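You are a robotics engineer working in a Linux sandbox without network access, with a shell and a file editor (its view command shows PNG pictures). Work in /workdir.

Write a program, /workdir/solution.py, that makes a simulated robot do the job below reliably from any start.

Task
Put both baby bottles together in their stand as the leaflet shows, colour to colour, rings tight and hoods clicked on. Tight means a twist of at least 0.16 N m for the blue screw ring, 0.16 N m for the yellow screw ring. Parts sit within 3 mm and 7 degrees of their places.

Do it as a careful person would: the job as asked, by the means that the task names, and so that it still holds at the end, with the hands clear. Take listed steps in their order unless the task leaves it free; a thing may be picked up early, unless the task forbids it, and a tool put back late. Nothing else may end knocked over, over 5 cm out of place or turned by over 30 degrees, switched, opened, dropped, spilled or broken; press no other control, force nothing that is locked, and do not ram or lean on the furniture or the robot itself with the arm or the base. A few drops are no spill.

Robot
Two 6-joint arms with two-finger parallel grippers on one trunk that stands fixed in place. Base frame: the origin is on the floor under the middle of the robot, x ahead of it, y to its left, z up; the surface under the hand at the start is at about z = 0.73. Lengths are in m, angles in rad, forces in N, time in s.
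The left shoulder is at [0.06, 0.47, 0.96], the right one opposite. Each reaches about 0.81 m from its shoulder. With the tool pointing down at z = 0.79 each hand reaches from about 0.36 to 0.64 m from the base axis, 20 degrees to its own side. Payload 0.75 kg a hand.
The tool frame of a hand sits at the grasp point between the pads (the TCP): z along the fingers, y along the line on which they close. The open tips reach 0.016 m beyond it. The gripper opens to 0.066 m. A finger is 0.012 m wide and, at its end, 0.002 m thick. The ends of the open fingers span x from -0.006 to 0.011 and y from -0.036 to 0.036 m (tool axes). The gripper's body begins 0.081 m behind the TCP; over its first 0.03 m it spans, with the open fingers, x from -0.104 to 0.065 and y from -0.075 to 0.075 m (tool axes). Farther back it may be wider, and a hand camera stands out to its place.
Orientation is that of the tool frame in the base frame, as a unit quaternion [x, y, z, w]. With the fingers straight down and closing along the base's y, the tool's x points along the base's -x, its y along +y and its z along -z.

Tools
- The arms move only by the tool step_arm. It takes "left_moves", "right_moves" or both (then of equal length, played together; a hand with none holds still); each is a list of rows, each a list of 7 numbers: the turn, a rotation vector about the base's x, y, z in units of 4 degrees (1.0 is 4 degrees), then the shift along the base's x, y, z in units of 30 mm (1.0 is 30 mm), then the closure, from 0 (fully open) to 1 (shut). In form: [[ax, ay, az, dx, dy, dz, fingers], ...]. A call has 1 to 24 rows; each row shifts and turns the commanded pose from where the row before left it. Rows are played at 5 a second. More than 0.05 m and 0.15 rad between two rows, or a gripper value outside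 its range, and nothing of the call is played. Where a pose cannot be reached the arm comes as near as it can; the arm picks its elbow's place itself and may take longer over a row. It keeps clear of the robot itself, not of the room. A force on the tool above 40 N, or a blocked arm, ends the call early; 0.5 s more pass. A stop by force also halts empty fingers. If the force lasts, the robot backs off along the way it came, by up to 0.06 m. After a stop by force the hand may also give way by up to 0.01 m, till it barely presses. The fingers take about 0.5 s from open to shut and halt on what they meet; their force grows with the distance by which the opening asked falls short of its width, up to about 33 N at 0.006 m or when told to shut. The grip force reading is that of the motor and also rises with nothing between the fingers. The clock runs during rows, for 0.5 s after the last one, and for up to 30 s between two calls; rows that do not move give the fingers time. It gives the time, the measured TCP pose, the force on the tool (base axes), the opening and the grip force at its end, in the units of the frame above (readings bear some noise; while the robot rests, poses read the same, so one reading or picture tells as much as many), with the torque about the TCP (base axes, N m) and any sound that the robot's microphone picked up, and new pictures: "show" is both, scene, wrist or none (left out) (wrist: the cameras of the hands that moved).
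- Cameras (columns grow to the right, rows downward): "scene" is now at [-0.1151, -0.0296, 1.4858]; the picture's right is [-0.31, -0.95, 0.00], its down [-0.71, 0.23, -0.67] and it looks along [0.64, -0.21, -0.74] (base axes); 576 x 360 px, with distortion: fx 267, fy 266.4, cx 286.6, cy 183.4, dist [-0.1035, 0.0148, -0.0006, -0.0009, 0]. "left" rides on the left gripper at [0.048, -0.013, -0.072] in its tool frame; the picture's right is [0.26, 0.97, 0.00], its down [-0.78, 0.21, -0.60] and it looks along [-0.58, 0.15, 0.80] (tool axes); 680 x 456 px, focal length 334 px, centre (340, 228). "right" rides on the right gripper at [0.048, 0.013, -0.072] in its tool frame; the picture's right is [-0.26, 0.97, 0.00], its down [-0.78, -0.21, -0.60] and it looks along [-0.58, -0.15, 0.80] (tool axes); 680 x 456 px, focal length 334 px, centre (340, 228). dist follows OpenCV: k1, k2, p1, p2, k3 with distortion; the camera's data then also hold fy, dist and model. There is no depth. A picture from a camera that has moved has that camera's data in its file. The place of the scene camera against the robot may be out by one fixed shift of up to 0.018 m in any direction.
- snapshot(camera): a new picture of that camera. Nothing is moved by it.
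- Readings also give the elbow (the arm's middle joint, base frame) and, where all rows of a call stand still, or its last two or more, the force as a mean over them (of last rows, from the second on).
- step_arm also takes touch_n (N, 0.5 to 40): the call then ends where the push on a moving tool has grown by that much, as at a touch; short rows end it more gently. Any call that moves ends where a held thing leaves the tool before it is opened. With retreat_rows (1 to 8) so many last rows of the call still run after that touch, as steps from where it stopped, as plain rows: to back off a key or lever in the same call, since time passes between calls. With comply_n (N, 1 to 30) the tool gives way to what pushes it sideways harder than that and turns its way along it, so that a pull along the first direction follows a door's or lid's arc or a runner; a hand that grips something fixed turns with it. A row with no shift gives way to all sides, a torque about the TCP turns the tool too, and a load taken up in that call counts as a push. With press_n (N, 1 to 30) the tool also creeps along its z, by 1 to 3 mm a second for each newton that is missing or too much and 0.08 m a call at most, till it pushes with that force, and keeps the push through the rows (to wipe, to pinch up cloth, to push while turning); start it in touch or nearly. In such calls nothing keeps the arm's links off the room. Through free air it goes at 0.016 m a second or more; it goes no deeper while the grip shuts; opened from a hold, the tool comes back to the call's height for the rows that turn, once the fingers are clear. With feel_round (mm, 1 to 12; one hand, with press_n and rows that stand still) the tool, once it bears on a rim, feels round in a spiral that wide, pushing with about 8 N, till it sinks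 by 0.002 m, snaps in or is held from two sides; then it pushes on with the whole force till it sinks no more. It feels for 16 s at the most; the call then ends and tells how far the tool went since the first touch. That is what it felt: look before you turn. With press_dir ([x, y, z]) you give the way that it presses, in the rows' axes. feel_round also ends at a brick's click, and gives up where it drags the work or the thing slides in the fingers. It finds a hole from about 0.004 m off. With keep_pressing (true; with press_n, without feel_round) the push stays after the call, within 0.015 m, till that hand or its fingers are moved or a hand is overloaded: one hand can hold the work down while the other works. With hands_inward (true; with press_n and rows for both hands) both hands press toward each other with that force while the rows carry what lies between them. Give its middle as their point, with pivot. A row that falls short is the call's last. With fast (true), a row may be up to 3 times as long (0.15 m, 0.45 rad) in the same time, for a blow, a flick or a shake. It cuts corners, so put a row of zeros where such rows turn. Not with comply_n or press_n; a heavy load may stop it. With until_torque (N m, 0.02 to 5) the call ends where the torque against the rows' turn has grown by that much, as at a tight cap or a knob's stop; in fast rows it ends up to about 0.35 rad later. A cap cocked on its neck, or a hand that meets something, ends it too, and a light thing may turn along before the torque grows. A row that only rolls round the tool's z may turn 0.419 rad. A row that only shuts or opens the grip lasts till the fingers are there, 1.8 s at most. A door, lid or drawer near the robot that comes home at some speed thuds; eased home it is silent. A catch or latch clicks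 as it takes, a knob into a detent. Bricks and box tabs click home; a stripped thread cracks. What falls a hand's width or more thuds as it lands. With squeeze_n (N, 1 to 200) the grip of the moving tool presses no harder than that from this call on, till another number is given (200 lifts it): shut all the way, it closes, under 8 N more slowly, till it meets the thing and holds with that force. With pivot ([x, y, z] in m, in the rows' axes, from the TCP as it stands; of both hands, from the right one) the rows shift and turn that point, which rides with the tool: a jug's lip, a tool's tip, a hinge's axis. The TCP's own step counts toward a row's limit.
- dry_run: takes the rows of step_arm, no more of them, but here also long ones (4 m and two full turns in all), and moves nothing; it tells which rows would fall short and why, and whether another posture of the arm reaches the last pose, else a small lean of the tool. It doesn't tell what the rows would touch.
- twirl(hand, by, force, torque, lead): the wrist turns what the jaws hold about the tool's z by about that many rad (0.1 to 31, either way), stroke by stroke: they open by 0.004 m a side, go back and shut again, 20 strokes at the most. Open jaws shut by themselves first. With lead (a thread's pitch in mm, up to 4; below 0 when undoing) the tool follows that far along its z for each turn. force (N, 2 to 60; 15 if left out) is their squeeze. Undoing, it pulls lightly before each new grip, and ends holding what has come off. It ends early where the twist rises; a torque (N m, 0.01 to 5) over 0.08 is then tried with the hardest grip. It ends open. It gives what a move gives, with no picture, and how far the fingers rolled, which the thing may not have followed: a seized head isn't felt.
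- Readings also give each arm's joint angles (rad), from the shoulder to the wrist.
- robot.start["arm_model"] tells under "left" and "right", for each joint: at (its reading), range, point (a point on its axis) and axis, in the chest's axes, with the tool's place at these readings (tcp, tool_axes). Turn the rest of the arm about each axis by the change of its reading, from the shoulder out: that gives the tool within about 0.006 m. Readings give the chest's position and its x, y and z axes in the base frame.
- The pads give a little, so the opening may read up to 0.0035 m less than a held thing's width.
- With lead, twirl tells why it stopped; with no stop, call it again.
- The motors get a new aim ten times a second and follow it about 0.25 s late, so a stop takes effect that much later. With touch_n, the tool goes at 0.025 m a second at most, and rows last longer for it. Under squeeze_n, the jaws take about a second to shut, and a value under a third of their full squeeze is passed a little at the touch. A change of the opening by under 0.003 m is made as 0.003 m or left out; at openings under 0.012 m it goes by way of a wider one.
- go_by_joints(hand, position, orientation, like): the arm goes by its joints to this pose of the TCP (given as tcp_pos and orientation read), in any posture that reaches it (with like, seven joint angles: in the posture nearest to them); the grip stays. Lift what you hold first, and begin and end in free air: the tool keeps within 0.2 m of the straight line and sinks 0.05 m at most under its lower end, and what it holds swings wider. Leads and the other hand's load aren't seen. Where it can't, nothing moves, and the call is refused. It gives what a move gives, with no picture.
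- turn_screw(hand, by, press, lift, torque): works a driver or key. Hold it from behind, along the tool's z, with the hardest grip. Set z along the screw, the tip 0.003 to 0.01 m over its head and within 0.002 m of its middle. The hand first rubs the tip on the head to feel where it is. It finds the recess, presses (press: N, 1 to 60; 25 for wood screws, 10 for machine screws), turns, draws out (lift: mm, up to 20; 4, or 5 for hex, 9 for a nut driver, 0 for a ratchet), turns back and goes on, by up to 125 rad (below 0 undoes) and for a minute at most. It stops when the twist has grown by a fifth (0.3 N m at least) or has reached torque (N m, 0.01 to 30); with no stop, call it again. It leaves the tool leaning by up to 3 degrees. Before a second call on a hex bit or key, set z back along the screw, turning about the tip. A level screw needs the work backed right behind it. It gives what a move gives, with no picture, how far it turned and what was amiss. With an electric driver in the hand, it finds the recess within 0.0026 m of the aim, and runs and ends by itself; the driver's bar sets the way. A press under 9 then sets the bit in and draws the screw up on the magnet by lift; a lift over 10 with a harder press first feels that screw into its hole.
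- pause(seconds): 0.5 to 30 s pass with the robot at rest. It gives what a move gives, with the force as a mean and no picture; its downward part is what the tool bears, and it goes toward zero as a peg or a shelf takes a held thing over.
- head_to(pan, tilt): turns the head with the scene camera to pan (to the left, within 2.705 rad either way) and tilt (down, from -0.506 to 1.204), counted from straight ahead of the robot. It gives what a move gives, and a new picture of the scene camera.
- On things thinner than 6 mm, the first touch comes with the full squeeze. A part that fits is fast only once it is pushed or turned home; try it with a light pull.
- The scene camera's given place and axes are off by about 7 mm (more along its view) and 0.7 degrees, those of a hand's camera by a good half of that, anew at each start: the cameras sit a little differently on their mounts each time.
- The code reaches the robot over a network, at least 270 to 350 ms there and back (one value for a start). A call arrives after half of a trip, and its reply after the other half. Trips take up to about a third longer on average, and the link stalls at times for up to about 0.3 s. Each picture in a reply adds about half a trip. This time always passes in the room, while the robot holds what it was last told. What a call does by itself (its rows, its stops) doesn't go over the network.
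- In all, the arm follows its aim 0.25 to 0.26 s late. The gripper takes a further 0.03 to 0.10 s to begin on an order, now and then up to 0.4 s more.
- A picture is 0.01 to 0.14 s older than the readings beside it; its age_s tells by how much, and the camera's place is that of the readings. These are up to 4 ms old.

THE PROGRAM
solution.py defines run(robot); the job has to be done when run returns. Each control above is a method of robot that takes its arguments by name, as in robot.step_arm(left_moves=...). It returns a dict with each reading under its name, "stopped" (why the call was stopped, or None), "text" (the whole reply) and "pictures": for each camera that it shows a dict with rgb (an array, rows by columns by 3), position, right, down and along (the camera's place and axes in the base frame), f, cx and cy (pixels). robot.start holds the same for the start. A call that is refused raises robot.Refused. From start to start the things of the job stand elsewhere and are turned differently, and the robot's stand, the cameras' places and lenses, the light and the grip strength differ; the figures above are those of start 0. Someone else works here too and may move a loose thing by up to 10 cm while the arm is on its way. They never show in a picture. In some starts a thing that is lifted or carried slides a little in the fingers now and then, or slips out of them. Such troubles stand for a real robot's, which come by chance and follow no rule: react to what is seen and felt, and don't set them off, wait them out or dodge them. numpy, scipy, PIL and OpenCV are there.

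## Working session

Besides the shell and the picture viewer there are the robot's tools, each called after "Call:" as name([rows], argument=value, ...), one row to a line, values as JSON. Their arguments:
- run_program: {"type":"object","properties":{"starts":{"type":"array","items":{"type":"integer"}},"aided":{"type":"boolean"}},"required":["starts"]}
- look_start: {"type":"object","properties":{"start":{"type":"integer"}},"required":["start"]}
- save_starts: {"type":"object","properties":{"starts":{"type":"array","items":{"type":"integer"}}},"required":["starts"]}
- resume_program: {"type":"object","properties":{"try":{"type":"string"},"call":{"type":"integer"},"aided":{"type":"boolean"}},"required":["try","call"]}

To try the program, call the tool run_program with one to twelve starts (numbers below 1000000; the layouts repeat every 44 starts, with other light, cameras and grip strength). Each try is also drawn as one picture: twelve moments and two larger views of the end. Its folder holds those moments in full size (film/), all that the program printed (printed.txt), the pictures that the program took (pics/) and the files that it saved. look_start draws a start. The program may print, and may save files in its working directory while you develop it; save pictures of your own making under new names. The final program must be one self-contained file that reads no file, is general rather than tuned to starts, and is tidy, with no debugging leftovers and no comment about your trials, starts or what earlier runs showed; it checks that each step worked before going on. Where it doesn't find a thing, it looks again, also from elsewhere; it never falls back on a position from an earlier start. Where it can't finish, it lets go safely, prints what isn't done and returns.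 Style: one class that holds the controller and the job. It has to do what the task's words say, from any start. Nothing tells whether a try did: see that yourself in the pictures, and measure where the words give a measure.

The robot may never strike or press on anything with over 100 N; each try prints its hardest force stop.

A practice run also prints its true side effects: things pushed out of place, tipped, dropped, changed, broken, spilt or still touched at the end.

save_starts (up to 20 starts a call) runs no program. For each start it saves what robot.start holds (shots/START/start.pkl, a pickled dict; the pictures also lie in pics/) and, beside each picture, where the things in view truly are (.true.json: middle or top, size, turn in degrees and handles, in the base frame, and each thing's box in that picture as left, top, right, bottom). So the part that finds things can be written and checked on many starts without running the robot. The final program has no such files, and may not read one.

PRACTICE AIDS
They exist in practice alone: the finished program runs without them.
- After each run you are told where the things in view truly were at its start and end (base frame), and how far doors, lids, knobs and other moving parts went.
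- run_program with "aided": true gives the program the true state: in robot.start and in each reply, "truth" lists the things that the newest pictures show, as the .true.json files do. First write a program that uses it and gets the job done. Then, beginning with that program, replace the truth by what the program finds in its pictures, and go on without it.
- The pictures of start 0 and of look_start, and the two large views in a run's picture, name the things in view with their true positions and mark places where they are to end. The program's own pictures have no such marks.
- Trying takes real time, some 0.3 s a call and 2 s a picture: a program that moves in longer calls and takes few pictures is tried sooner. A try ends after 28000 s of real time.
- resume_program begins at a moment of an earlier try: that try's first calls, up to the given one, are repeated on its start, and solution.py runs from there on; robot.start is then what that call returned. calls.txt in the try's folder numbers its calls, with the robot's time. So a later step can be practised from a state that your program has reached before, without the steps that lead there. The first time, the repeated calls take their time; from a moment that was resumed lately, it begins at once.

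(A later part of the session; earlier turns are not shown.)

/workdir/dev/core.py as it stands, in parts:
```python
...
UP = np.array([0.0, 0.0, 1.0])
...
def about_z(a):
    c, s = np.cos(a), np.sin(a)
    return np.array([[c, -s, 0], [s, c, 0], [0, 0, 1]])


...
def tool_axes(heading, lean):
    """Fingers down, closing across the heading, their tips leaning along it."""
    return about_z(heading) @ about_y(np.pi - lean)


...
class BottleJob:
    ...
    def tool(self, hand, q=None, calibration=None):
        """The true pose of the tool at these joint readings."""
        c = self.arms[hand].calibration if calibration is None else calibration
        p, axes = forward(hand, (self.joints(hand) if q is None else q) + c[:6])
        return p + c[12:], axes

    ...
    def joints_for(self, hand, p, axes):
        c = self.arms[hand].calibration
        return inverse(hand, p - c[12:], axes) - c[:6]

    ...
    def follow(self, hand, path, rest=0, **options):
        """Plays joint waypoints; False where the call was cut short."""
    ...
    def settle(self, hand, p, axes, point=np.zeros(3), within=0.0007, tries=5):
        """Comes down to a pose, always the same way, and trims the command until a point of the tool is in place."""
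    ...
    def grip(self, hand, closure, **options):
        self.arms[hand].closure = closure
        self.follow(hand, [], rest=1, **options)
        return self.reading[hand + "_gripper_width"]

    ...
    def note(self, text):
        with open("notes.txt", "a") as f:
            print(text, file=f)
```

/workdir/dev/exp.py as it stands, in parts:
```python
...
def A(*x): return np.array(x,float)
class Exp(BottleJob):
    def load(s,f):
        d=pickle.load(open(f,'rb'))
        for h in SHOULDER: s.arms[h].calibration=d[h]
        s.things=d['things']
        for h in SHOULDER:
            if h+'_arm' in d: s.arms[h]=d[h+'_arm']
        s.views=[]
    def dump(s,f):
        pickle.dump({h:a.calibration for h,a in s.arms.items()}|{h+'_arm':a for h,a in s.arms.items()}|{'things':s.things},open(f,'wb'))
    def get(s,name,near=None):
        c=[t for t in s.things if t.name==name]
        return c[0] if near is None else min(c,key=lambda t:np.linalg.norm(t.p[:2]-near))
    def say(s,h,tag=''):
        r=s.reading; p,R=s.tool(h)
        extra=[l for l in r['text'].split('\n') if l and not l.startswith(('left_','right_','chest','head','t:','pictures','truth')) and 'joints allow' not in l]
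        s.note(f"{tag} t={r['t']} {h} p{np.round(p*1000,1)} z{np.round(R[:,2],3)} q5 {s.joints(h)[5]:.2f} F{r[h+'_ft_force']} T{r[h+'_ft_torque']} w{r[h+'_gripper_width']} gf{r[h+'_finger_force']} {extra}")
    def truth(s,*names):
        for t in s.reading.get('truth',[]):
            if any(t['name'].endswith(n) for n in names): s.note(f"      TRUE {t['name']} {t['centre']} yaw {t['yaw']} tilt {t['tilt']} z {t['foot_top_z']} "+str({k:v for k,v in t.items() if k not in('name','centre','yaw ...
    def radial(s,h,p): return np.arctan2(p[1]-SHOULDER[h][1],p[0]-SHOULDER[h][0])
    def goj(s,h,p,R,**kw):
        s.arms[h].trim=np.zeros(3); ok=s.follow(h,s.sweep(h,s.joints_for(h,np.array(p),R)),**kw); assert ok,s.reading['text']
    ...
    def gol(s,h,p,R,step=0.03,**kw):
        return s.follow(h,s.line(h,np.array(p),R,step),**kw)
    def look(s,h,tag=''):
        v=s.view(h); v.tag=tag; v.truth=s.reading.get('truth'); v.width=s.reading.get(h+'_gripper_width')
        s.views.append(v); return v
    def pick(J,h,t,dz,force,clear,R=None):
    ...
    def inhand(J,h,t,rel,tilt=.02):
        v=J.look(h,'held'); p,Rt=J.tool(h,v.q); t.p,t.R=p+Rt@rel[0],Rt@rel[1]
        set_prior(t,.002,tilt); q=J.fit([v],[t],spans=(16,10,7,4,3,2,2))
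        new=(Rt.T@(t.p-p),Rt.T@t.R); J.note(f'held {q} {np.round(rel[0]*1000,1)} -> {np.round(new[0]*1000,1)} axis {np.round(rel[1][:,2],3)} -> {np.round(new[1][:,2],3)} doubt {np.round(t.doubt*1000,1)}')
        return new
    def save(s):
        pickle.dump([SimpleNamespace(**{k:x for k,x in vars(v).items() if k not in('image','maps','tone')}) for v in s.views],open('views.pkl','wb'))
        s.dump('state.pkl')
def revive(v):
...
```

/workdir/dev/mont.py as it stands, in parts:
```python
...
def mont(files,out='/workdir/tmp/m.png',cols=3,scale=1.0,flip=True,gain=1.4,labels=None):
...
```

```bash
cd /workdir; cut -c1-190 runs/019_start13/notes.txt; tail -3 runs/019_start13/calls.txt
```

```text
 t=6.1 left p[339.2  41.4 934.6] z[ 0.323 -0.781 -0.535] q5 -0.90 F[0.1, -0.3, 0.7] T[0.04, -0.1, 0.12] w0.0659 gf0.0 []
above t=10.1 right p[ 454.5 -254.6  880.5] z[ 0.001 -0.001 -1.   ] q5 0.01 F[0.0, 0.4, 1.8] T[-0.05, 0.0, -0.09] w0.0659 gf0.0 []
fit [np.float64(0.9933774834437086)] [-0.2 -0.2  0.3]
   settle 0 miss [-0.5 -2.5 -3.3]
   settle 1 miss [-0.   0.1 -1. ]
down t=22.6 right p[ 451.4 -254.5  817.2] z[ 0.01   0.003 -1.   ] q5 0.01 F[0.5, 0.2, 2.2] T[-0.05, 0.02, 0.01] w0.0659 gf0.0 []
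grip t=25.8 right p[ 449.5 -255.8  814.8] z[ 0.001 -0.004 -1.   ] q5 0.01 F[-2.3, -1.1, 2.2] T[0.01, 0.12, -0.01] w0.0526 gf12.1 []
lift t=28.8 right p[ 445.2 -257.7  861.8] z[-0.022 -0.014 -1.   ] q5 -0.00 F[1.1, 0.7, -2.9] T[0.01, -0.08, -0.07] w0.0526 gf12.4 []
held [np.float64(0.6048387096774194)] [-2.1  1.1 73.8] -> [-1.5  1.3 73.8] axis [ 0.005 -0.003 -1.   ] -> [-0.002 -0.014 -1.   ] doubt [0.4 0.4 0.3 1.8 2.9 1. ]
   settle 0 miss [ 0.4 -2.1 -2.7]
   settle 1 miss [ 0.3 -0.3 -0.1]
over t=39.4 right p[ 394.8 -119.6  857.1] z[ 0.002 -0.006 -1.   ] q5 0.01 F[-0.1, 0.7, 0.8] T[-0.03, 0.09, -0.08] w0.0526 gf12.7 []
      TRUE blue baby bottle [0.5, 0.098, 0.796] yaw 70.0 tilt 0 z [0.74, 0.852] {}
      TRUE yellow baby bottle [0.401, -0.12, 0.838] yaw -87.0 tilt 0 z [0.782, 0.894] {}
lower 0.032 32.1 t=43.4 right p[ 394.5 -120.3  853.1] z[ 0.002 -0.006 -1.   ] q5 0.01 F[0.0, 0.7, 1.8] T[-0.04, 0.06, -0.01] w0.0526 gf12.7 []
lower 0.028 28.6 t=44.7 right p[ 394.8 -120.4  849.6] z[ 0.003 -0.008 -1.   ] q5 0.01 F[-0.1, 0.5, 2.6] T[-0.01, 0.09, -0.03] w0.0526 gf13.2 []
lower 0.024 24.7 t=46.0 right p[ 394.7 -120.8  845.7] z[ 0.003 -0.008 -1.   ] q5 0.01 F[0.0, 1.3, 0.4] T[0.0, 0.05, -0.02] w0.0526 gf12.9 []
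lower 0.020 20.1 t=47.3 right p[ 394.6 -121.   841.1] z[ 0.004 -0.008 -1.   ] q5 0.01 F[0.0, 0.8, 2.0] T[-0.02, 0.1, 0.04] w0.0526 gf12.0 []
lower 0.016 16.1 t=48.6 right p[ 394.9 -120.8  837.1] z[ 0.004 -0.009 -1.   ] q5 0.01 F[0.0, 0.0, 1.4] T[-0.06, 0.09, -0.01] w0.0526 gf12.1 []
lower 0.012 12.1 t=49.9 right p[ 395.1 -120.7  833.1] z[ 0.004 -0.009 -1.   ] q5 0.01 F[0.5, -0.3, 2.3] T[-0.03, 0.05, -0.02] w0.0526 gf13.2 []
lower 0.008 8.6 t=51.1 right p[ 395.3 -120.3  829.6] z[ 0.002 -0.008 -1.   ] q5 0.01 F[-1.3, 0.8, 1.6] T[-0.01, 0.09, -0.07] w0.0526 gf12.6 []
lower 0.004 4.6 t=52.4 right p[ 395.6 -120.4  825.6] z[ 0.002 -0.008 -1.   ] q5 0.01 F[0.3, 0.3, 1.1] T[-0.02, 0.08, -0.08] w0.0526 gf12.1 []
lower 0.000 1.5 t=53.7 right p[ 395.5 -120.3  822.5] z[ 0.003 -0.005 -1.   ] q5 0.01 F[2.3, 2.2, 5.5] T[-0.04, 0.3, 0.01] w0.0526 gf12.6 []
lower -0.004 1.3 t=55.1 right p[ 395.9 -120.1  822.3] z[ 0.005 -0.005 -1.   ] q5 0.01 F[-0.9, -0.5, 9.4] T[-0.02, 0.29, 0.0] w0.0526 gf13.1 []
      TRUE blue baby bottle [0.5, 0.098, 0.796] yaw 70.0 tilt 0 z [0.74, 0.852] {}
      TRUE yellow baby bottle [0.402, -0.12, 0.804] yaw -87.0 tilt 0 z [0.748, 0.86] {}
open t=58.9 right p[ 395.6 -120.7  818.1] z[ 0.005 -0.005 -1.   ] q5 0.01 F[1.4, 0.6, 2.5] T[-0.04, 0.05, -0.07] w0.0659 gf0.0 []
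      TRUE blue baby bottle [0.5, 0.098, 0.796] yaw 70.0 tilt 0 z [0.74, 0.852] {}
      TRUE yellow baby bottle [0.402, -0.12, 0.804] yaw -88.0 tilt 0 z [0.748, 0.86] {}
      TRUE bottle stand [0.401, -0.065, 0.759] yaw -90.0 tilt 0 z [0.74, 0.778] {}
above t=67.2 right p[301.4 -73.7 818.9] z[ 0.004 -0.001 -1.   ] q5 0.00 F[0.7, 0.3, 2.5] T[-0.1, 0.01, 0.11] w0.0659 gf0.0 []
fit [np.float64(0.8450704225352113)] [ 0.2 -0.1 -0.2]
   settle 0 miss [ 0.5 -1.5 -3.7]
   settle 1 miss [-0.2 -0.1 -0.3]
down t=79.3 right p[300.5 -74.3 760.6] z[ 0.004 -0.005 -1.   ] q5 0.01 F[-0.5, 0.3, 0.7] T[-0.03, 0.02, -0.01] w0.0659 gf0.0 []
grip t=83.9 right p[299.7 -75.  758.4] z[ 0.002 -0.009 -1.   ] q5 0.01 F[-0.2, 1.0, 3.3] T[-0.11, 0.03, -0.08] w0.0378 gf4.1 []
lift t=87.8 right p[296.6 -80.2 892.1] z[-0.01  -0.027 -1.   ] q5 0.00 F[-0.3, -0.7, -3.5] T[0.06, -0.07, 0.06] w0.0374 gf4.4 []
held [np.float64(0.5041322314049587)] [-1.5  0.9 17.7] -> [-2.1  0.7 20.7] axis [ 0.001 -0.    -1.   ] -> [-0.017 -0.029 -0.999] doubt [ 0.4  0.3  0.5  9.3 10.2  1. ]
   settle 0 miss [ 0.3 -1.2 -4.6]
   settle 1 miss [-0.8 -0.3 -0.7]
   settle 2 miss [ 0.4  0.  -0.3]
over t=101.7 right p[ 394.9 -119.7  882.7] z[ 0.005 -0.003 -1.   ] q5 0.01 F[0.4, 0.2, 2.7] T[-0.04, 0.03, -0.08] w0.0374 gf4.4 []
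      TRUE bottle teat [0.4, -0.121, 0.887] yaw 67.0 tilt 0 z [0.863, 0.912] {}
      TRUE bottle teat [0.495, -0.089, 0.764] yaw -43.0 tilt 0 z [0.74, 0.789] {}
lower 0.008 7.8 t=105.6 right p[ 395.3 -119.6  878.2] z[ 0.005 -0.003 -1.   ] q5 0.01 F[-0.2, 0.7, 2.3] T[-0.08, 0.07, -0.05] w0.0378 gf3.5 []
lower 0.004 5.1 t=106.9 right p[ 395.  -120.2  875.5] z[ 0.006 -0.001 -1.   ] q5 0.01 F[0.3, 1.1, 2.6] T[-0.05, 0.05, -0.02] w0.0378 gf4.5 []
lower 0.000 5.0 t=108.2 right p[ 395.7 -119.2  875.3] z[ 0.011  0.003 -1.   ] q5 0.01 F[0.4, 0.4, 9.9] T[0.0, 0.18, -0.07] w0.0378 gf4.2 []
      TRUE bottle teat [0.401, -0.12, 0.88] yaw 67.0 tilt 0 z [0.856, 0.905] {}
      TRUE bottle teat [0.495, -0.089, 0.764] yaw -43.0 tilt 0 z [0.74, 0.789] {}
open t=112.1 right p[ 394.8 -120.3  870.6] z[ 0.003 -0.003 -1.   ] q5 0.00 F[-0.2, 0.5, 2.9] T[-0.01, 0.0, -0.03] w0.0659 gf0.1 []
      TRUE bottle teat [0.401, -0.12, 0.878] yaw 67.0 tilt 0 z [0.854, 0.903] {}
      TRUE bottle teat [0.495, -0.089, 0.764] yaw -43.0 tilt 0 z [0.74, 0.789] {}
      TRUE bottle stand [0.401, -0.065, 0.759] yaw -90.0 tilt 0 z [0.74, 0.778] {}
above t=120.8 right p[ 273.5 -166.9  792.6] z[ 0.008 -0.002 -1.   ] q5 0.02 F[0.4, 0.5, 2.4] T[-0.08, 0.03, -0.01] w0.0659 gf0.0 []
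fit [np.float64(0.7122302158273381)] [-0.  -0.   0.4]
   settle 0 miss [-1.1 -1.6 -6.1]
   settle 1 miss [-0.  -1.1 -0.6]
   settle 2 miss [ 0.3 -0.2 -0.5]
down t=135.3 right p[ 269.2 -167.1  757.8] z[ 0.011 -0.005 -1.   ] q5 0.03 F[-0.4, 0.8, 1.8] T[-0.04, 0.0, -0.04] w0.0659 gf0.1 []
grip t=138.3 right p[ 269.2 -167.5  757.5] z[ 0.009 -0.004 -1.   ] q5 0.02 F[0.6, 0.5, 4.1] T[0.02, 0.16, -0.02] w0.0536 gf12.6 []
lift t=142.5 right p[ 265.8 -171.4  927.6] z[-0.008 -0.025 -1.   ] q5 0.01 F[-0.4, -0.1, -2.7] T[-0.01, -0.08, -0.09] w0.0536 gf12.7 []
held [np.float64(0.5761589403973509)] [-1.2  0.2 17.5] -> [-2.5  0.1 18.7] axis [-0.003 -0.01  -1.   ] -> [-0.017  0.002 -1.   ] doubt [0.3 0.3 0.3 4.5 4.4 1. ]
   settle 0 miss [ 0.6 -2.4 -6.2]
   settle 1 miss [0.6 0.4 0. ]
   settle 2 miss [0.7 0.3 0. ]
   settle 3 miss [ 0.7  0.1 -0.2]
   settle 4 miss [-0.8 -0.1 -0.7]
over t=164.5 right p[ 395.6 -118.7  912.4] z[ 0.017 -0.013 -1.   ] q5 0.02 F[-0.3, 0.5, 1.5] T[0.0, 0.08, -0.1] w0.0533 gf15.3 []
      TRUE blue screw ring [0.308, -0.265, 0.75] yaw 42.0 tilt 0 z [0.74, 0.761] {}
      TRUE yellow screw ring [0.403, -0.119, 0.904] yaw 48.0 tilt 2 z [0.892, 0.915] {}
lower 0.041 41.2 t=168.4 right p[ 395.  -119.8  907.8] z[ 0.014 -0.012 -1.   ] q5 0.02 F[0.4, 0.1, 1.8] T[-0.02, 0.07, 0.01] w0.0533 gf15.2 []
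lower 0.037 38.4 t=169.7 right p[ 395.2 -119.6  905. ] z[ 0.016 -0.011 -1.   ] q5 0.02 F[1.7, 0.6, 1.7] T[-0.03, 0.12, -0.04] w0.0533 gf14.8 []
lower 0.033 34.2 t=170.9 right p[ 395.  -120.   900.8] z[ 0.015 -0.012 -1.   ] q5 0.02 F[0.6, 0.5, 2.4] T[-0.04, 0.07, -0.01] w0.0533 gf15.5 []
lower 0.029 30.6 t=172.2 right p[ 395.4 -119.6  897.2] z[ 0.016 -0.011 -1.   ] q5 0.02 F[-0.1, 0.8, 1.0] T[-0.02, 0.09, 0.02] w0.0533 gf14.6 []
lower 0.025 25.8 t=173.5 right p[ 395.1 -119.5  892.5] z[ 0.015 -0.012 -1.   ] q5 0.02 F[0.2, 0.6, 2.7] T[-0.01, 0.07, -0.01] w0.0533 gf15.1 []
lower 0.021 21.7 t=174.8 right p[ 395.6 -119.8  888.4] z[ 0.015 -0.012 -1.   ] q5 0.02 F[0.0, 0.5, 1.9] T[-0.03, 0.07, 0.04] w0.0533 gf15.7 []
lower 0.017 17.7 t=176.1 right p[ 395.8 -119.6  884.4] z[ 0.015 -0.012 -1.   ] q5 0.02 F[0.2, 1.0, 2.0] T[0.0, 0.1, 0.0] w0.0533 gf15.5 []
lower 0.013 14.7 t=177.4 right p[ 395.6 -119.5  881.4] z[ 0.015 -0.013 -1.   ] q5 0.02 F[1.1, 1.0, 2.7] T[-0.06, 0.09, 0.03] w0.0533 gf15.1 []
lower 0.009 14.1 t=178.7 right p[ 396.  -119.3  880.7] z[ 0.018 -0.009 -1.   ] q5 0.02 F[-1.1, 1.1, 6.5] T[-0.11, 0.2, -0.04] w0.0533 gf15.5 []
lower 0.005 8.5 t=180.0 right p[ 396.1 -119.1  875.1] z[ 0.019 -0.007 -1.   ] q5 0.02 F[0.7, 1.6, 4.5] T[0.02, 0.05, 0.0] w0.0536 gf16.0 []
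lower 0.001 7.4 t=181.3 right p[ 396.9 -118.1  874. ] z[ 0.022 -0.003 -1.   ] q5 0.02 F[-0.7, -0.1, 6.7] T[0.02, 0.08, 0.04] w0.0533 gf15.4 []
lower -0.003 7.2 t=182.6 right p[ 397.2 -117.8  873.8] z[ 0.024 -0.001 -1.   ] q5 0.02 F[-0.2, 0.0, 12.3] T[-0.09, 0.27, -0.01] w0.0533 gf15.7 []
      TRUE blue screw ring [0.308, -0.265, 0.75] yaw 42.0 tilt 0 z [0.74, 0.761] {}
      TRUE yellow screw ring [0.404, -0.117, 0.866] yaw 48.0 tilt 2 z [0.854, 0.877] {}
92 182.6 s step_arm
93 183.7 s step_arm
94 184.9 s step_arm
```

```bash
cd /workdir; cat > tmp/v1.py <<'EOF'
import sys; sys.path.insert(0,'dev')
from exp import *; from dbg import draw; from mont import mont
V=pickle.load(open(f'runs/{sys.argv[1]}/views.pkl','rb'))
V=eval('V['+sys.argv[2]+']')
ims=[]
for v in V:
    im=v.rgb[::-1,::-1,::-1]
    c=(340,250) if v.hand=='right' else (340,330)
    s=140 if v.hand=='right' else 90
    if len(sys.argv)>3 and v.hand=='left': c=(int(sys.argv[3]),int(sys.argv[4]))
    ims.append(cv2.resize(im[c[1]-s:c[1]+s,c[0]-int(s*1.49):c[0]+int(s*1.49)],(680,456),interpolation=cv2.INTER_CUBIC))
mont(ims,cols=3 if len(ims)<7 else 4,scale=.7,flip=False,labels=[v.tag+' '+v.hand for v in V])
EOF
python3 tmp/v1.py 019_start13 -6:
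```

```text
(no output)
```

View /workdir/tmp/m.png

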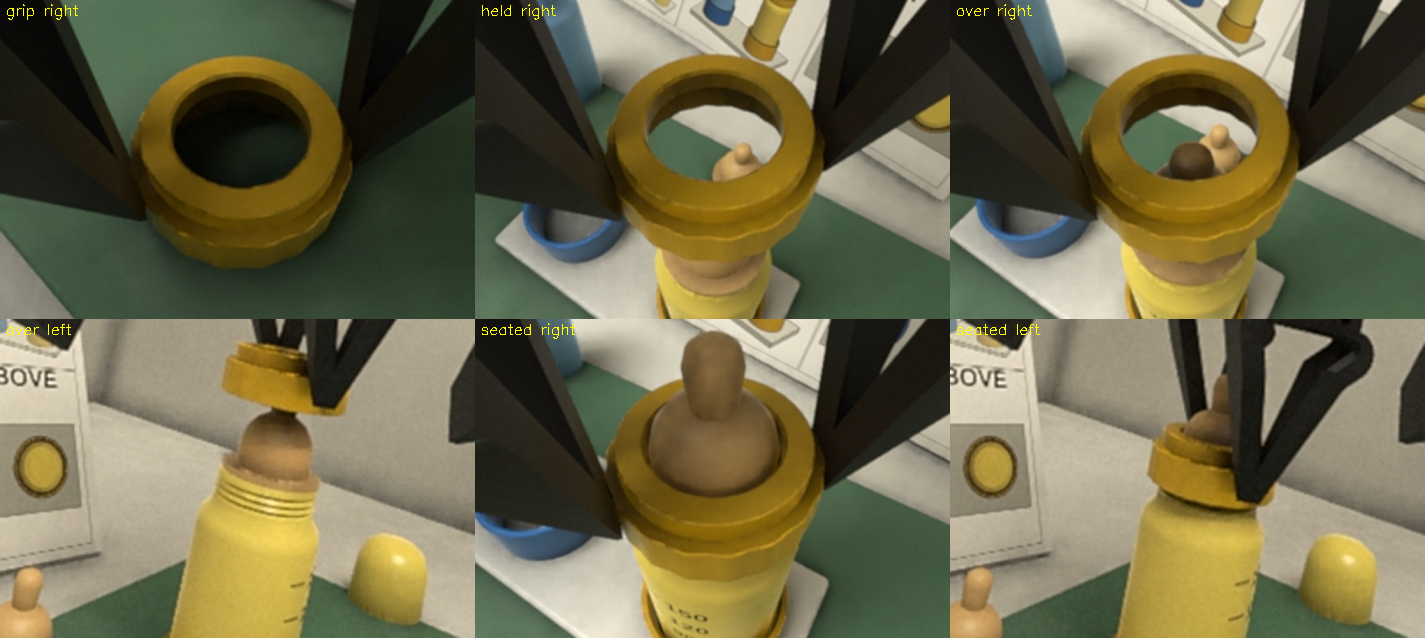

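```bash
cd /workdir; cat > solution.py <<'EOF'
import sys; sys.path.insert(0,'/workdir/dev')
from exp import *
def run(robot):
    J=Exp(robot); J.load('/workdir/runs/019_start13/state.pkl')
    try: go(J)
    finally: J.save()
def go(J):
    h='right'
    def tr():
        J.look('left'); s=''
        for t in J.reading['truth']:
            if t['name'] in('yellow baby bottle','yellow screw ring','bottle stand'): s+=f"  {t['name'][-6:]} {t['centre']} y{t['yaw']} t{t['tilt']}"
        J.note('        '+s)
    def row(turn_z=0,dz=0,n=1,**kw):
        J.reading=J.robot.step_arm(right_moves=[[0,0,turn_z/4/n,0,0,dz/.03/n,J.arms[h].closure]]*n,**kw)
    row(dz=.005); J.say(h,'ease'); tr()
    for k in range(5):
        row(-40,n=6); J.say(h,'turn'); tr()
    for k in range(2):
        J.reading=J.robot.twirl(hand=h,by=6.3,force=15,torque=0.2,lead=3); J.say(h,'twirl'); tr()
EOF
```

```text
(no output)
```

Call:
resume_program(try="019_start13", call=94, aided=true)

```text
start 13: the program ran to its end; ended at 238 s after 16 calls; force stops 0; side effects: yellow ring is still touched; blue teat is still touched; picture: runs/020_start13/film.png
truly, at the start (base frame, m): blue baby bottle middle [0.5, 0.098, 0.796], turned 70.0 degrees; bottle teat middle [0.304, -0.075, 0.764], turned 80.0 degrees; yellow baby bottle middle [0.455, -0.256, 0.796], turned -105.0 degrees; bottle teat middle [0.495, -0.089, 0.764], turned -43.0 degrees; blue screw ring middle [0.308, -0.265, 0.75], turned 42.0 degrees; blue bottle hood middle [0.38, 0.167, 0.764], turned 90.0 degrees; yellow screw ring middle [0.274, -0.168, 0.75], turned 61.0 degrees; yellow bottle hood middle [0.386, -0.344, 0.764], turned -92.0 degrees; bottle stand middle [0.4, -0.065, 0.759], turned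 -90.0 degrees; green draining board middle [0.37, -0.065, 0.735], turned -90.0 degrees
truly, at the end (base frame, m): blue baby bottle middle [0.5, 0.098, 0.796], turned 70.0 degrees; bottle teat middle [0.411, -0.144, 0.879], turned 65.0 degrees; yellow baby bottle middle [0.411, -0.142, 0.804], turned -83.0 degrees; bottle teat middle [0.495, -0.089, 0.764], turned -43.0 degrees; blue screw ring middle [0.308, -0.265, 0.75], turned 42.0 degrees; blue bottle hood middle [0.38, 0.167, 0.764], turned 90.0 degrees; yellow screw ring middle [0.41, -0.143, 0.865], turned -118.0 degrees; yellow bottle hood middle [0.386, -0.344, 0.764], turned -92.0 degrees; bottle stand middle [0.408, -0.085, 0.759], turned -86.0 degrees; green draining board middle [0.37, -0.065, 0.735], turned -90.0 degrees; bottle leaflet middle [0.701, -0.047, 0.863], turned -100.0 degrees
```

```bash
cd /workdir; cat $(ls -d runs/* | tail -1)/notes.txt
```

```text
ease t=186.2 right p[ 396.9 -118.5  873.7] z[ 0.024 -0.001 -1.   ] q5 0.02 F[0.0, -0.3, 6.4] T[0.16, -0.04, 0.06] w0.0533 gf15.1 []
          bottle [0.403, -0.119, 0.804] y-88.0 t1  w ring [0.403, -0.118, 0.866] y48.0 t1   stand [0.401, -0.065, 0.759] y-90.0 t0
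turn t=189.5 right p[ 393.2 -116.2  873.4] z[-0.003 -0.051 -0.999] q5 0.71 F[-3.3, -2.1, 4.8] T[0.44, -0.09, 0.17] w0.0533 gf15.7 []
          bottle [0.401, -0.12, 0.805] y-93.0 t2  w ring [0.401, -0.118, 0.866] y9.0 t2   stand [0.401, -0.066, 0.759] y-90.0 t0
turn t=192.9 right p[ 394.3 -116.   873.7] z[-0.052 -0.076 -0.996] q5 1.39 F[-2.9, -2.6, 2.1] T[0.39, -0.21, 0.15] w0.0533 gf15.6 []
          bottle [0.399, -0.124, 0.806] y-97.0 t5  w ring [0.401, -0.12, 0.866] y-31.0 t5   stand [0.399, -0.072, 0.759] y-91.0 t0
turn t=196.3 right p[ 397.1 -118.2  873.7] z[-0.102 -0.066 -0.993] q5 2.06 F[-3.0, -3.6, 3.4] T[0.27, -0.57, 0.19] w0.0533 gf15.6 []
          bottle [0.397, -0.127, 0.806] y-100.0 t6  w ring [0.402, -0.124, 0.866] y-71.0 t6   stand [0.395, -0.075, 0.759] y-92.0 t0
turn t=199.7 right p[ 399.  -120.4  873. ] z[-0.139 -0.027 -0.99 ] q5 2.72 F[3.5, 3.1, 7.6] T[-0.23, -0.34, 0.17] w0.0533 gf15.6 []
          bottle [0.395, -0.127, 0.806] y-100.0 t7  w ring [0.401, -0.125, 0.866] y-111.0 t7   stand [0.394, -0.074, 0.759] y-93.0 t0
turn t=202.7 right p[ 400.7 -122.5  872.4] z[-0.149  0.007 -0.989] q5 3.05 F[2.8, 0.7, 8.0] T[-0.31, -0.35, 0.18] w0.0536 gf15.9 ['right hand out of reach, approached as far as the arm can: row 4 (row 4: joint 6 at its end (1 is at the shoulder); short by 0.001 m and 0.105 rad)']
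          bottle [0.395, -0.128, 0.806] y-100.0 t6  w ring [0.401, -0.127, 0.866] y-132.0 t7   stand [0.394, -0.074, 0.759] y-94.0 t0
twirl t=229.5 right p[ 401.5 -122.6  888.5] z[-0.182  0.003 -0.983] q5 1.19 F[-5.1, -3.9, 0.1] T[0.06, -0.04, -0.03] w0.0655 gf0.2 ['stopped: the force on the tool changed by as much as was asked; the commanded pose is now the measured one', 'fingers rolled: 0.0', 'strokes: 0']
          bottle [0.411, -0.14, 0.804] y-87.0 t0  w ring [0.411, -0.14, 0.864] y-108.0 t0   stand [0.407, -0.085, 0.759] y-86.0 t0
twirl t=236.5 right p[ 400.5 -121.   891.1] z[-0.182  0.003 -0.983] q5 1.19 F[-4.5, -5.0, -0.1] T[0.1, -0.06, 0.05] w0.0 gf17.9 ['fingers rolled: 0.0', 'strokes: 0', 'stopped: the jaws are shut, and hold nothing']
          bottle [0.411, -0.142, 0.804] y-83.0 t1  w ring [0.41, -0.143, 0.865] y-118.0 t1   stand [0.408, -0.085, 0.759] y-86.0 t0
```

```bash
cd /workdir; cat >> dev/exp.py <<'EOF'
def tr(J,h='left',names=('yellow baby bottle','yellow screw ring','bottle stand'),keep=False):
    J.look(h); s=''
    if not keep: J.views.pop()
    for t in J.reading['truth']:
        if t['name'] in names: s+=f"  {t['name'][-6:]} {t['centre']} y{t['yaw']} t{t['tilt']} z{t['foot_top_z']}"
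    J.note('        '+s)
EOF
cat > solution.py <<'EOF'
import sys; sys.path.insert(0,'/workdir/dev')
from exp import *
def run(robot):
    J=Exp(robot); J.load('/workdir/runs/019_start13/state.pkl')
    try: go(J)
    finally: J.save()
def go(J):
    h='right'
    b=J.get('yellow bottle'); p,R=J.tool(h); hd=J.radial(h,b.p)
    c=A(b.p[0],b.p[1],p[2]); R=tool_axes(hd,0); off=A(-.0015,0,0)
    def pose(a,dz): 
        Ra=about_z(a)@R; return J.joints_for(h,c+UP*dz-Ra@off,Ra)
    J.follow(h,[pose(0,-.002)]); J.say(h,'ease'); tr(J)
    a=0
    for stroke in range(3):
        while a>-2.7:
            J.follow(h,[pose(a-.1*(i+1),-.003-.002*stroke) for i in range(9)]); a-=.9; J.say(h,'turn'); tr(J)
        J.grip(h,0); J.follow(h,[pose(a+.135*(i+1),-.002*stroke) for i in range(40)]); a+=5.4; J.say(h,'back'); tr(J,keep=True)
        J.grip(h,1,squeeze_n=15); J.say(h,'grip')
EOF
```

```text
(no output)
```

Call:
resume_program(try="019_start13", call=94, aided=true)

```text
start 13: the program crashed; ended at 243 s after 29 calls; force stops 0; side effects: none; picture: runs/021_start13/film.png
truly, at the start (base frame, m): blue baby bottle middle [0.5, 0.098, 0.796], turned 70.0 degrees; bottle teat middle [0.304, -0.075, 0.764], turned 80.0 degrees; yellow baby bottle middle [0.455, -0.256, 0.796], turned -105.0 degrees; bottle teat middle [0.495, -0.089, 0.764], turned -43.0 degrees; blue screw ring middle [0.308, -0.265, 0.75], turned 42.0 degrees; blue bottle hood middle [0.38, 0.167, 0.764], turned 90.0 degrees; yellow screw ring middle [0.274, -0.168, 0.75], turned 61.0 degrees; yellow bottle hood middle [0.386, -0.344, 0.764], turned -92.0 degrees; bottle stand middle [0.4, -0.065, 0.759], turned -90.0 degrees; green draining board middle [0.37, -0.065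, 0.735], turned -90.0 degrees
truly, at the end (base frame, m): blue baby bottle middle [0.5, 0.098, 0.796], turned 70.0 degrees; bottle teat middle [0.398, -0.125, 0.878], turned 153.0 degrees; yellow baby bottle middle [0.398, -0.125, 0.804], turned -8.0 degrees; bottle teat middle [0.495, -0.089, 0.764], turned -43.0 degrees; blue screw ring middle [0.308, -0.265, 0.75], turned 42.0 degrees; blue bottle hood middle [0.38, 0.167, 0.764], turned 90.0 degrees; yellow screw ring middle [0.398, -0.125, 0.864], turned -79.0 degrees; yellow bottle hood middle [0.386, -0.344, 0.764], turned -92.0 degrees; bottle stand middle [0.399, -0.07, 0.759], turned -91.0 degrees; green draining board middle [0.37, -0.065, 0.735], turned -90.0 degrees; bottle leaflet middle [0.701, -0.047, 0.863], turned -100.0 degrees
Traceback (most recent call last):
  File "solution.py", line 5, in run
    try: go(J)
         ~~^^^
  File "solution.py", line 18, in go
    J.grip(h,0); J.follow(h,[pose(a+.135*(i+1),-.002*stroke) for i in range(40)]); a+=5.4; J.say(h,'back'); tr(J,keep=True)
                 ~~~~~~~~^^^^^^^^^^^^^^^^^^^^^^^^^^^^^^^^^^^^^^^^^^^^^^^^^^^^^^^^
  File "/workdir/dev/core.py", line 383, in follow
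    self.reading = self.robot.step_arm(**{hand + "_moves": rows[first:first + 24]}, **options)
                   ~~~~~~~~~~~~~~~~~~~^^^^^^^^^^^^^^^^^^^^^^^^^^^^^^^^^^^^^^^^^^^^^^^^^^^^^^^^
Refused: row 1 steps farther than a row can; nothing moved
```

```bash
cd /workdir; cat $(ls -d runs/* | tail -1)/notes.txt
```

```text
ease t=186.2 right p[ 396.1 -119.5  873.5] z[ 0.018 -0.003 -1.   ] q5 0.02 F[-0.4, -1.4, 2.6] T[0.09, -0.14, -0.07] w0.0533 gf15.7 []
          bottle [0.402, -0.12, 0.804] y-88.0 t1 z[0.748, 0.86]  w ring [0.402, -0.119, 0.866] y48.0 t1 z[0.855, 0.877]   stand [0.401, -0.065, 0.759] y-90.0 t0 z[0.74, 0.778]
turn t=190.3 right p[ 394.8 -118.9  872.9] z[ 0.004 -0.008 -1.   ] q5 0.90 F[-0.5, -0.1, 5.9] T[-0.13, 0.08, 0.1] w0.0533 gf15.6 []
          bottle [0.402, -0.121, 0.804] y-112.0 t0 z[0.748, 0.86]  w ring [0.402, -0.121, 0.865] y-3.0 t0 z[0.855, 0.876]   stand [0.401, -0.065, 0.759] y-90.0 t0 z[0.74, 0.778]
turn t=194.4 right p[ 395.1 -117.7  872.7] z[-0.004  0.001 -1.   ] q5 1.79 F[-2.4, -2.8, 0.9] T[0.08, -0.2, 0.14] w0.0533 gf15.5 []
          bottle [0.401, -0.122, 0.804] y-140.0 t0 z[0.748, 0.86]  w ring [0.401, -0.122, 0.865] y-54.0 t0 z[0.854, 0.876]   stand [0.401, -0.065, 0.759] y-90.0 t0 z[0.74, 0.778]
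turn t=198.4 right p[ 397.3 -117.2  872.6] z[-0.005  0.009 -1.   ] q5 2.68 F[2.1, 1.9, 4.2] T[-0.15, -0.09, 0.16] w0.0533 gf15.4 []
          bottle [0.401, -0.121, 0.804] y-172.0 t0 z[0.748, 0.86]  w ring [0.401, -0.122, 0.865] y-106.0 t0 z[0.854, 0.875]   stand [0.401, -0.066, 0.759] y-90.0 t0 z[0.74, 0.778]
back t=210.7 right p[ 394.4 -121.4  866.7] z[-0.014  0.001 -1.   ] q5 -2.70 F[-2.0, -1.6, 0.0] T[-0.02, -0.01, -0.07] w0.0659 gf0.0 []
          bottle [0.401, -0.121, 0.804] y-172.0 t0 z[0.748, 0.86]  w ring [0.401, -0.121, 0.865] y-106.0 t0 z[0.854, 0.875]   stand [0.401, -0.065, 0.759] y-90.0 t0 z[0.74, 0.778]
grip t=213.9 right p[ 394.6 -121.6  867.2] z[-0.016  0.001 -1.   ] q5 -2.71 F[-4.8, -4.0, 0.9] T[0.1, -0.07, -0.05] w0.054 gf11.9 []
turn t=216.6 right p[ 396.1 -120.1  866.8] z[ 0.003  0.009 -1.   ] q5 -1.82 F[0.1, 1.1, 1.0] T[0.0, -0.07, 0.12] w0.054 gf12.9 []
          bottle [0.402, -0.122, 0.804] y176.0 t1 z[0.748, 0.861]  w ring [0.403, -0.123, 0.865] y-158.0 t1 z[0.854, 0.876]   stand [0.401, -0.066, 0.759] y-90.0 t0 z[0.74, 0.778]
turn t=220.5 right p[ 395.5 -119.9  866.4] z[ 0.008  0.006 -1.   ] q5 -0.91 F[1.0, 1.0, 0.5] T[0.19, -0.09, 0.11] w0.054 gf12.6 []
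          bottle [0.4, -0.123, 0.805] y163.0 t1 z[0.748, 0.861]  w ring [0.4, -0.125, 0.865] y150.0 t1 z[0.853, 0.876]   stand [0.4, -0.066, 0.759] y-90.0 t0 z[0.74, 0.778]
turn t=224.6 right p[ 394.  -121.2  866.4] z[ 0.006 -0.005 -1.   ] q5 -0.01 F[-0.9, -0.4, 0.7] T[0.07, -0.05, 0.12] w0.054 gf12.8 []
          bottle [0.399, -0.123, 0.805] y151.0 t3 z[0.747, 0.863]  w ring [0.397, -0.125, 0.865] y99.0 t3 z[0.853, 0.877]   stand [0.4, -0.066, 0.759] y-90.0 t0 z[0.74, 0.778]
turn t=228.6 right p[ 393.4 -121.   866.5] z[-0.004 -0.014 -1.   ] q5 0.90 F[-4.0, -4.7, 0.4] T[0.1, -0.12, 0.09] w0.054 gf12.8 []
          bottle [0.398, -0.124, 0.805] y100.0 t3 z[0.747, 0.863]  w ring [0.395, -0.123, 0.865] y47.0 t3 z[0.853, 0.877]   stand [0.401, -0.069, 0.759] y-90.0 t0 z[0.74, 0.778]
turn t=232.5 right p[ 394.2 -120.6  866.4] z[-0.009 -0.008 -1.   ] q5 1.79 F[-2.6, -4.0, 0.1] T[0.01, -0.13, 0.14] w0.054 gf12.6 []
          bottle [0.398, -0.123, 0.805] y48.0 t2 z[0.747, 0.863]  w ring [0.397, -0.12, 0.865] y-5.0 t2 z[0.853, 0.877]   stand [0.4, -0.07, 0.759] y-91.0 t0 z[0.74, 0.778]
turn t=236.5 right p[ 395.9 -120.1  866.4] z[-0.01   0.002 -1.   ] q5 2.69 F[-0.3, 0.3, 3.6] T[-0.12, 0.15, 0.17] w0.054 gf12.1 []
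          bottle [0.399, -0.122, 0.805] y1.0 t3 z[0.747, 0.863]  w ring [0.401, -0.12, 0.865] y-56.0 t3 z[0.853, 0.877]   stand [0.399, -0.07, 0.759] y-91.0 t0 z[0.74, 0.778]
turn t=239.7 right p[ 397.5 -120.9  866.4] z[-0.014  0.008 -1.   ] q5 3.05 F[0.7, -0.8, 4.1] T[-0.18, 0.0, 0.17] w0.054 gf13.3 ['right hand out of reach, approached as far as the arm can: row 5 (row 5: joint 6 at its end (1 is at the shoulder); short by 0.001 m and 0.087 rad)']
          bottle [0.4, -0.123, 0.805] y-6.0 t4 z[0.747, 0.863]  w ring [0.404, -0.121, 0.865] y-78.0 t4 z[0.852, 0.877]   stand [0.399, -0.07, 0.759] y-91.0 t0 z[0.74, 0.778]
```

```bash
cd /workdir; cat > solution.py <<'EOF'
import sys; sys.path.insert(0,'/workdir/dev')
from exp import *
def run(robot):
    J=Exp(robot); J.load('/workdir/runs/019_start13/state.pkl')
    try: go(J)
    finally: J.save()
def go(J):
    h='right'
    b=J.get('yellow bottle'); p,R=J.tool(h); hd=J.radial(h,b.p)
    c=A(.3968,-.119,p[2]); R=tool_axes(hd,0)
    def pose(a,dz): return J.joints_for(h,c+UP*dz,about_z(a)@R)
    J.follow(h,[pose(0,0)]); J.grip(h,0); a=0
    for stroke in range(6):
        J.follow(h,[pose(a+(1.5-a)*(i+1)/24,.01) for i in range(24)]); a=1.5
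        J.settle(h,c,about_z(a)@R); J.say(h,'back'); tr(J,keep=True); J.look(h)
        J.grip(h,1,squeeze_n=200); J.say(h,'grip')
        dz=-.010
        J.follow(h,[pose(a,dz/2),pose(a,dz)]); J.say(h,'press')
        while a>-1.4:
            J.follow(h,[pose(a-.1*(i+1),dz) for i in range(10)]); a-=1; J.say(h,'turn'); tr(J)
        z=J.tool(h)[0][2]
        J.follow(h,[pose(a,-.001)]); J.grip(h,0); c[2]-=.0012
EOF
```

```text
(no output)
```

Call:
resume_program(try="019_start13", call=94, aided=true)

```text
start 13: the program ran to its end; ended at 386 s after 91 calls; force stops 0; side effects: none; picture: runs/022_start13/film.png
truly, at the start (base frame, m): blue baby bottle middle [0.5, 0.098, 0.796], turned 70.0 degrees; bottle teat middle [0.304, -0.075, 0.764], turned 80.0 degrees; yellow baby bottle middle [0.455, -0.256, 0.796], turned -105.0 degrees; bottle teat middle [0.495, -0.089, 0.764], turned -43.0 degrees; blue screw ring middle [0.308, -0.265, 0.75], turned 42.0 degrees; blue bottle hood middle [0.38, 0.167, 0.764], turned 90.0 degrees; yellow screw ring middle [0.274, -0.168, 0.75], turned 61.0 degrees; yellow bottle hood middle [0.386, -0.344, 0.764], turned -92.0 degrees; bottle stand middle [0.4, -0.065, 0.759], turned -90.0 degrees; green draining board middle [0.37, -0.065, 0.735], turned -90.0 degrees
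truly, at the end (base frame, m): blue baby bottle middle [0.5, 0.098, 0.796], turned 70.0 degrees; bottle teat middle [0.402, -0.12, 0.878], turned 115.0 degrees; yellow baby bottle middle [0.402, -0.12, 0.804], turned -46.0 degrees; bottle teat middle [0.495, -0.089, 0.764], turned -43.0 degrees; blue screw ring middle [0.308, -0.265, 0.75], turned 42.0 degrees; blue bottle hood middle [0.38, 0.167, 0.764], turned 90.0 degrees; yellow screw ring middle [0.402, -0.12, 0.86], turned 105.0 degrees; yellow bottle hood middle [0.386, -0.344, 0.764], turned -92.0 degrees; bottle stand middle [0.402, -0.065, 0.759], turned -90.0 degrees; green draining board middle [0.37, -0.065, 0.735], turned -90.0 degrees; bottle leaflet middle [0.701, -0.047, 0.863], turned -100.0 degrees
```

```bash
cd /workdir; cat > tmp/n.py <<'EOF'
import sys,re,glob
f=sorted(glob.glob('runs/*'))[-1]+'/notes.txt' if len(sys.argv)<2 else sys.argv[1]
for l in open(f):
    l=l.rstrip()
    m=re.search(r'bottle \[(.*?)\] y(\S+) t(\S+).*ring \[(.*?)\] y(\S+) t(\S+) z(\[.*?\])',l)
    if m: print(f"  || b {m[1]} y{m[2]} t{m[3]} r {m[4]} t{m[6]} rel {(float(m[5])-float(m[2]))%360:.0f}",end='')
    elif 'settle' in l: pass
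    else: print(); print(re.sub(r' t=\S+ \w+| z\[.*?\]| \[\]','',l),end='')
EOF
python3 tmp/n.py
```

```text
back p[ 396.2 -118.8  873.8] q5 -1.49 F[0.6, 0.0, 2.4] T[-0.03, 0.08, -0.05] w0.0659 gf0.0  || b 0.402, -0.121, 0.804 y-88.0 t0 r 0.402, -0.121, 0.865 t0 rel 136
grip p[ 396.  -119.3  873.4] q5 -1.49 F[-2.2, -0.7, 3.5] T[0.0, 0.01, -0.06] w0.0536 gf33.6
press p[ 396.8 -118.5  873. ] q5 -1.49 F[-0.8, -0.6, 12.7] T[-0.48, 0.54, -0.07] w0.0536 gf33.0
turn p[ 398.4 -117.7  872.2] q5 -0.50 F[-3.9, -4.2, 9.4] T[0.04, 0.06, 0.1] w0.0536 gf32.6  || b 0.403, -0.12, 0.804 y-89.0 t0 r 0.403, -0.12, 0.865 t0 rel 80
turn p[ 399.2 -118.7  871.8] q5 0.50 F[-3.0, -4.1, 10.6] T[-0.29, -0.17, 0.13] w0.0536 gf33.0  || b 0.402, -0.12, 0.804 y-91.0 t1 r 0.403, -0.121, 0.865 t1 rel 25
turn p[ 398.5 -118.7  870.8] q5 1.49 F[-1.9, -1.0, 9.4] T[-0.27, 0.13, 0.14] w0.0536 gf32.6  || b 0.402, -0.12, 0.804 y-91.0 t0 r 0.402, -0.12, 0.864 t0 rel 327
back p[ 396.4 -119.1  874.1] q5 -1.49 F[0.0, 1.0, 2.5] T[-0.04, 0.09, -0.04] w0.0655 gf0.0  || b 0.4, -0.121, 0.804 y-92.0 t0 r 0.4, -0.121, 0.864 t0 rel 328
grip p[ 396.1 -119.5  873.3] q5 -1.49 F[-1.8, -1.5, 3.4] T[0.08, -0.05, -0.02] w0.0536 gf32.6
press p[ 397.7 -118.2  872.6] q5 -1.48 F[-0.8, -1.4, 16.3] T[-0.45, 0.53, -0.05] w0.0536 gf33.3
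turn p[ 398.5 -117.4  872.3] q5 -0.50 F[-2.1, -1.8, 15.8] T[-0.23, 0.24, 0.07] w0.0536 gf33.2  || b 0.403, -0.119, 0.804 y-92.0 t1 r 0.403, -0.119, 0.864 t1 rel 272
turn p[ 399.2 -118.1  871.7] q5 0.50 F[-3.4, -4.5, 12.7] T[-0.05, -0.13, 0.09] w0.0536 gf33.0  || b 0.403, -0.12, 0.804 y-93.0 t1 r 0.404, -0.12, 0.863 t1 rel 215
turn p[ 398.2 -118.1  870.7] q5 1.50 F[-1.1, -2.1, 13.3] T[-0.4, 0.24, 0.12] w0.0536 gf33.2  || b 0.402, -0.12, 0.804 y-93.0 t1 r 0.403, -0.12, 0.863 t1 rel 158
back p[ 396.1 -119.   871.6] q5 -1.48 F[-0.2, 0.3, 2.0] T[-0.02, 0.09, -0.1] w0.0659 gf0.0  || b 0.401, -0.119, 0.804 y-91.0 t0 r 0.401, -0.119, 0.863 t0 rel 159
grip p[ 395.8 -119.6  870.9] q5 -1.49 F[-0.8, -0.3, 4.3] T[-0.05, 0.09, -0.07] w0.0533 gf32.9
press p[ 397.2 -118.9  870.2] q5 -1.49 F[-1.1, 0.1, 15.8] T[-0.47, 0.68, -0.09] w0.0533 gf33.4
turn p[ 397.8 -118.7  869.7] q5 -0.50 F[-5.2, -4.1, 9.6] T[0.08, 0.06, 0.09] w0.0533 gf33.0  || b 0.402, -0.119, 0.804 y-92.0 t0 r 0.403, -0.119, 0.862 t0 rel 103
turn p[ 397.8 -118.6  869.3] q5 0.51 F[-1.0, -1.7, 11.5] T[-0.3, 0.1, 0.11] w0.0533 gf32.7  || b 0.403, -0.12, 0.804 y-93.0 t1 r 0.404, -0.12, 0.862 t1 rel 46
turn p[ 397.3 -117.5  868.4] q5 1.49 F[-1.2, 0.5, 11.4] T[-0.35, 0.18, 0.1] w0.0533 gf32.6  || b 0.403, -0.119, 0.804 y-94.0 t0 r 0.403, -0.12, 0.861 t0 rel 350
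back p[ 396.1 -119.1  869.8] q5 -1.48 F[0.2, 0.1, 2.0] T[-0.02, 0.08, -0.08] w0.0659 gf0.1  || b 0.401, -0.121, 0.804 y-93.0 t0 r 0.401, -0.121, 0.861 t0 rel 350
grip p[ 396.3 -119.4  869.2] q5 -1.48 F[-1.7, -1.4, 3.3] T[-0.02, 0.04, -0.05] w0.0536 gf33.1
press p[ 397.3 -118.5  869. ] q5 -1.48 F[-1.7, -1.0, 12.9] T[-0.48, 0.56, -0.06] w0.0536 gf32.7
turn p[ 397.9 -118.2  868.3] q5 -0.49 F[-2.8, -2.8, 10.4] T[-0.06, 0.19, 0.1] w0.0536 gf33.1  || b 0.403, -0.119, 0.804 y-94.0 t0 r 0.403, -0.12, 0.861 t0 rel 294
turn p[ 398.  -118.5  867.8] q5 0.51 F[-0.3, -1.5, 9.7] T[-0.17, 0.02, 0.12] w0.0536 gf33.5  || b 0.403, -0.12, 0.804 y-95.0 t0 r 0.403, -0.12, 0.86 t0 rel 238
turn p[ 398.  -118.8  867.6] q5 1.49 F[-2.8, -3.4, 8.9] T[-0.2, 0.2, 0.13] w0.0536 gf33.4  || b 0.403, -0.12, 0.804 y-96.0 t1 r 0.403, -0.121, 0.86 t1 rel 182
back p[ 396.6 -119.6  870.2] q5 -1.48 F[-0.3, 0.6, 2.3] T[0.0, 0.09, -0.06] w0.0659 gf0.0  || b 0.4, -0.123, 0.804 y-96.0 t0 r 0.4, -0.123, 0.86 t0 rel 182
grip p[ 396.6 -119.9  869.5] q5 -1.48 F[-2.0, -2.0, 3.0] T[0.03, 0.03, -0.03] w0.0529 gf33.2
press p[ 397.5 -119.2  869.1] q5 -1.48 F[-1.2, -1.5, 17.3] T[-0.57, 0.66, -0.08] w0.0529 gf33.4
turn p[ 397.4 -118.4  868.6] q5 -0.48 F[-4.7, -5.3, 13.3] T[0.08, 0.13, 0.19] w0.0529 gf33.0  || b 0.402, -0.12, 0.804 y-122.0 t0 r 0.402, -0.12, 0.859 t0 rel 151
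turn p[ 397.9 -118.5  868.7] q5 0.50 F[-2.1, -3.0, 13.6] T[-0.36, -0.01, 0.26] w0.0529 gf32.8  || b 0.402, -0.12, 0.804 y-178.0 t1 r 0.403, -0.12, 0.86 t1 rel 150
turn p[ 398.  -118.   868.1] q5 1.49 F[-3.4, -3.3, 12.6] T[-0.31, 0.25, 0.22] w0.0529 gf32.7  || b 0.402, -0.12, 0.804 y124.0 t0 r 0.402, -0.12, 0.859 t0 rel 151
back p[ 397.4 -119.3  868.5] q5 -1.47 F[-1.0, 0.6, 1.6] T[-0.01, 0.07, -0.06] w0.0659 gf0.1  || b 0.402, -0.12, 0.804 y125.0 t0 r 0.402, -0.12, 0.86 t0 rel 151
grip p[ 397.2 -119.9  867.7] q5 -1.47 F[0.4, -0.1, 4.3] T[-0.03, 0.08, -0.05] w0.054 gf32.8
press p[ 398.3 -119.   866.9] q5 -1.47 F[-0.6, -0.6, 16.7] T[-0.47, 0.6, -0.01] w0.054 gf33.2
turn p[ 398.  -118.5  867. ] q5 -0.48 F[-3.0, -2.8, 14.4] T[-0.08, 0.29, 0.23] w0.054 gf33.2  || b 0.402, -0.119, 0.804 y68.0 t1 r 0.403, -0.119, 0.859 t1 rel 151
turn p[ 398.  -118.2  866.9] q5 0.50 F[-5.2, -5.3, 12.6] T[-0.2, -0.1, 0.23] w0.054 gf33.0  || b 0.403, -0.12, 0.804 y12.0 t1 r 0.404, -0.12, 0.86 t1 rel 150
turn p[ 397.8 -117.1  866.3] q5 1.49 F[-3.4, -3.0, 12.5] T[-0.26, 0.04, 0.21] w0.0536 gf33.3  || b 0.403, -0.12, 0.804 y-46.0 t0 r 0.403, -0.12, 0.859 t0 rel 151
```

```bash
cd /workdir; python3 - <<'EOF'
s=open('dev/exp.py').read()
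s=s.replace("    def dump(s,f):",'''    def follow(s,h,*a,**kw):
        ok=super().follow(h,*a,**kw); s.__dict__.setdefault('log',[]).append((h,ok,s.arms[h].aim,{k:v for k,v in s.reading.items() if k not in('pictures',)})); return ok
    def dump(s,f):''')
s=s.replace("        s.dump('state.pkl')","        s.dump('state.pkl'); pickle.dump(getattr(s,'log',[]),open('log.pkl','wb'))")
open('dev/exp.py','w').write(s)
EOF
cat > solution.py <<'EOF'
import sys; sys.path.insert(0,'/workdir/dev')
from exp import *
def run(robot):
    J=Exp(robot); J.load('/workdir/runs/022_start13/state.pkl')
    try: go(J)
    finally: J.save()
def go(J):
    h='right'
    b=J.get('yellow bottle'); p,R=J.tool(h); hd=J.radial(h,b.p)
    c=A(.3968,-.119,.866); R=tool_axes(hd,0); a=-1.5
    def pose(a,dz): return J.joints_for(h,c+UP*dz,about_z(a)@R)
    for dz in (-.006,-.016,-.024,-.03):
        J.follow(h,[pose(a+(.5-a)*(i+1)/24,.01) for i in range(24)]); a=.5
        J.settle(h,c,about_z(a)@R); J.say(h,'back'); tr(J)
        J.grip(h,1,squeeze_n=200); J.say(h,'grip')
        J.follow(h,[pose(a,dz*i/4) for i in range(1,5)]); J.say(h,'press')
        while a>-.4:
            J.follow(h,[pose(a-.05*(i+1),dz) for i in range(5)],rest=3); a-=.25; J.say(h,'turn')
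        tr(J)
        J.follow(h,[pose(a,dz*i/4) for i in (3,2,1,0)]); J.grip(h,0); tr(J)
    J.gol(h,c+UP*.07,R); J.look(h,'tight'); J.look('left','tight')
    t=J.get('yellow hood'); rel=J.pick(h,t,0.022,20,0.93)
    goal=A(.3968,-.119,.849+.0138); p=goal-R@rel[0]; gap=.045
    J.goj(h,p+UP*.07,R); J.inhand(h,t,rel)
    J.settle(h,p+UP*gap,R,rel[0]); J.say(h,'over'); J.look(h,'over'); J.look('left','over'); J.truth('yellow bottle hood')
    J.gol(h,p+UP*.016,R,.003); J.grip(h,1,squeeze_n=200)
    for d in np.arange(.012,-0.031,-0.004):
        J.follow(h,[J.joints_for(h,p+UP*(d+.002),R),J.joints_for(h,p+UP*d,R)]); J.say(h,f'lower {d:.3f} {(J.tool(h)[0][2]-p[2])*1000:.1f}')
        if J.reading[h+'_ft_force'][2]>30 or 'click' in J.reading['text']: break
    J.look(h,'seated'); J.look('left','seated'); J.truth('yellow bottle hood')
    J.gol(h,p,R,.005); J.grip(h,0); J.gol(h,p+UP*.07,R,.015); J.look(h,'done'); J.look('left','done'); J.truth('yellow bottle hood','yellow screw ring')
EOF
```

```text
(no output)
```

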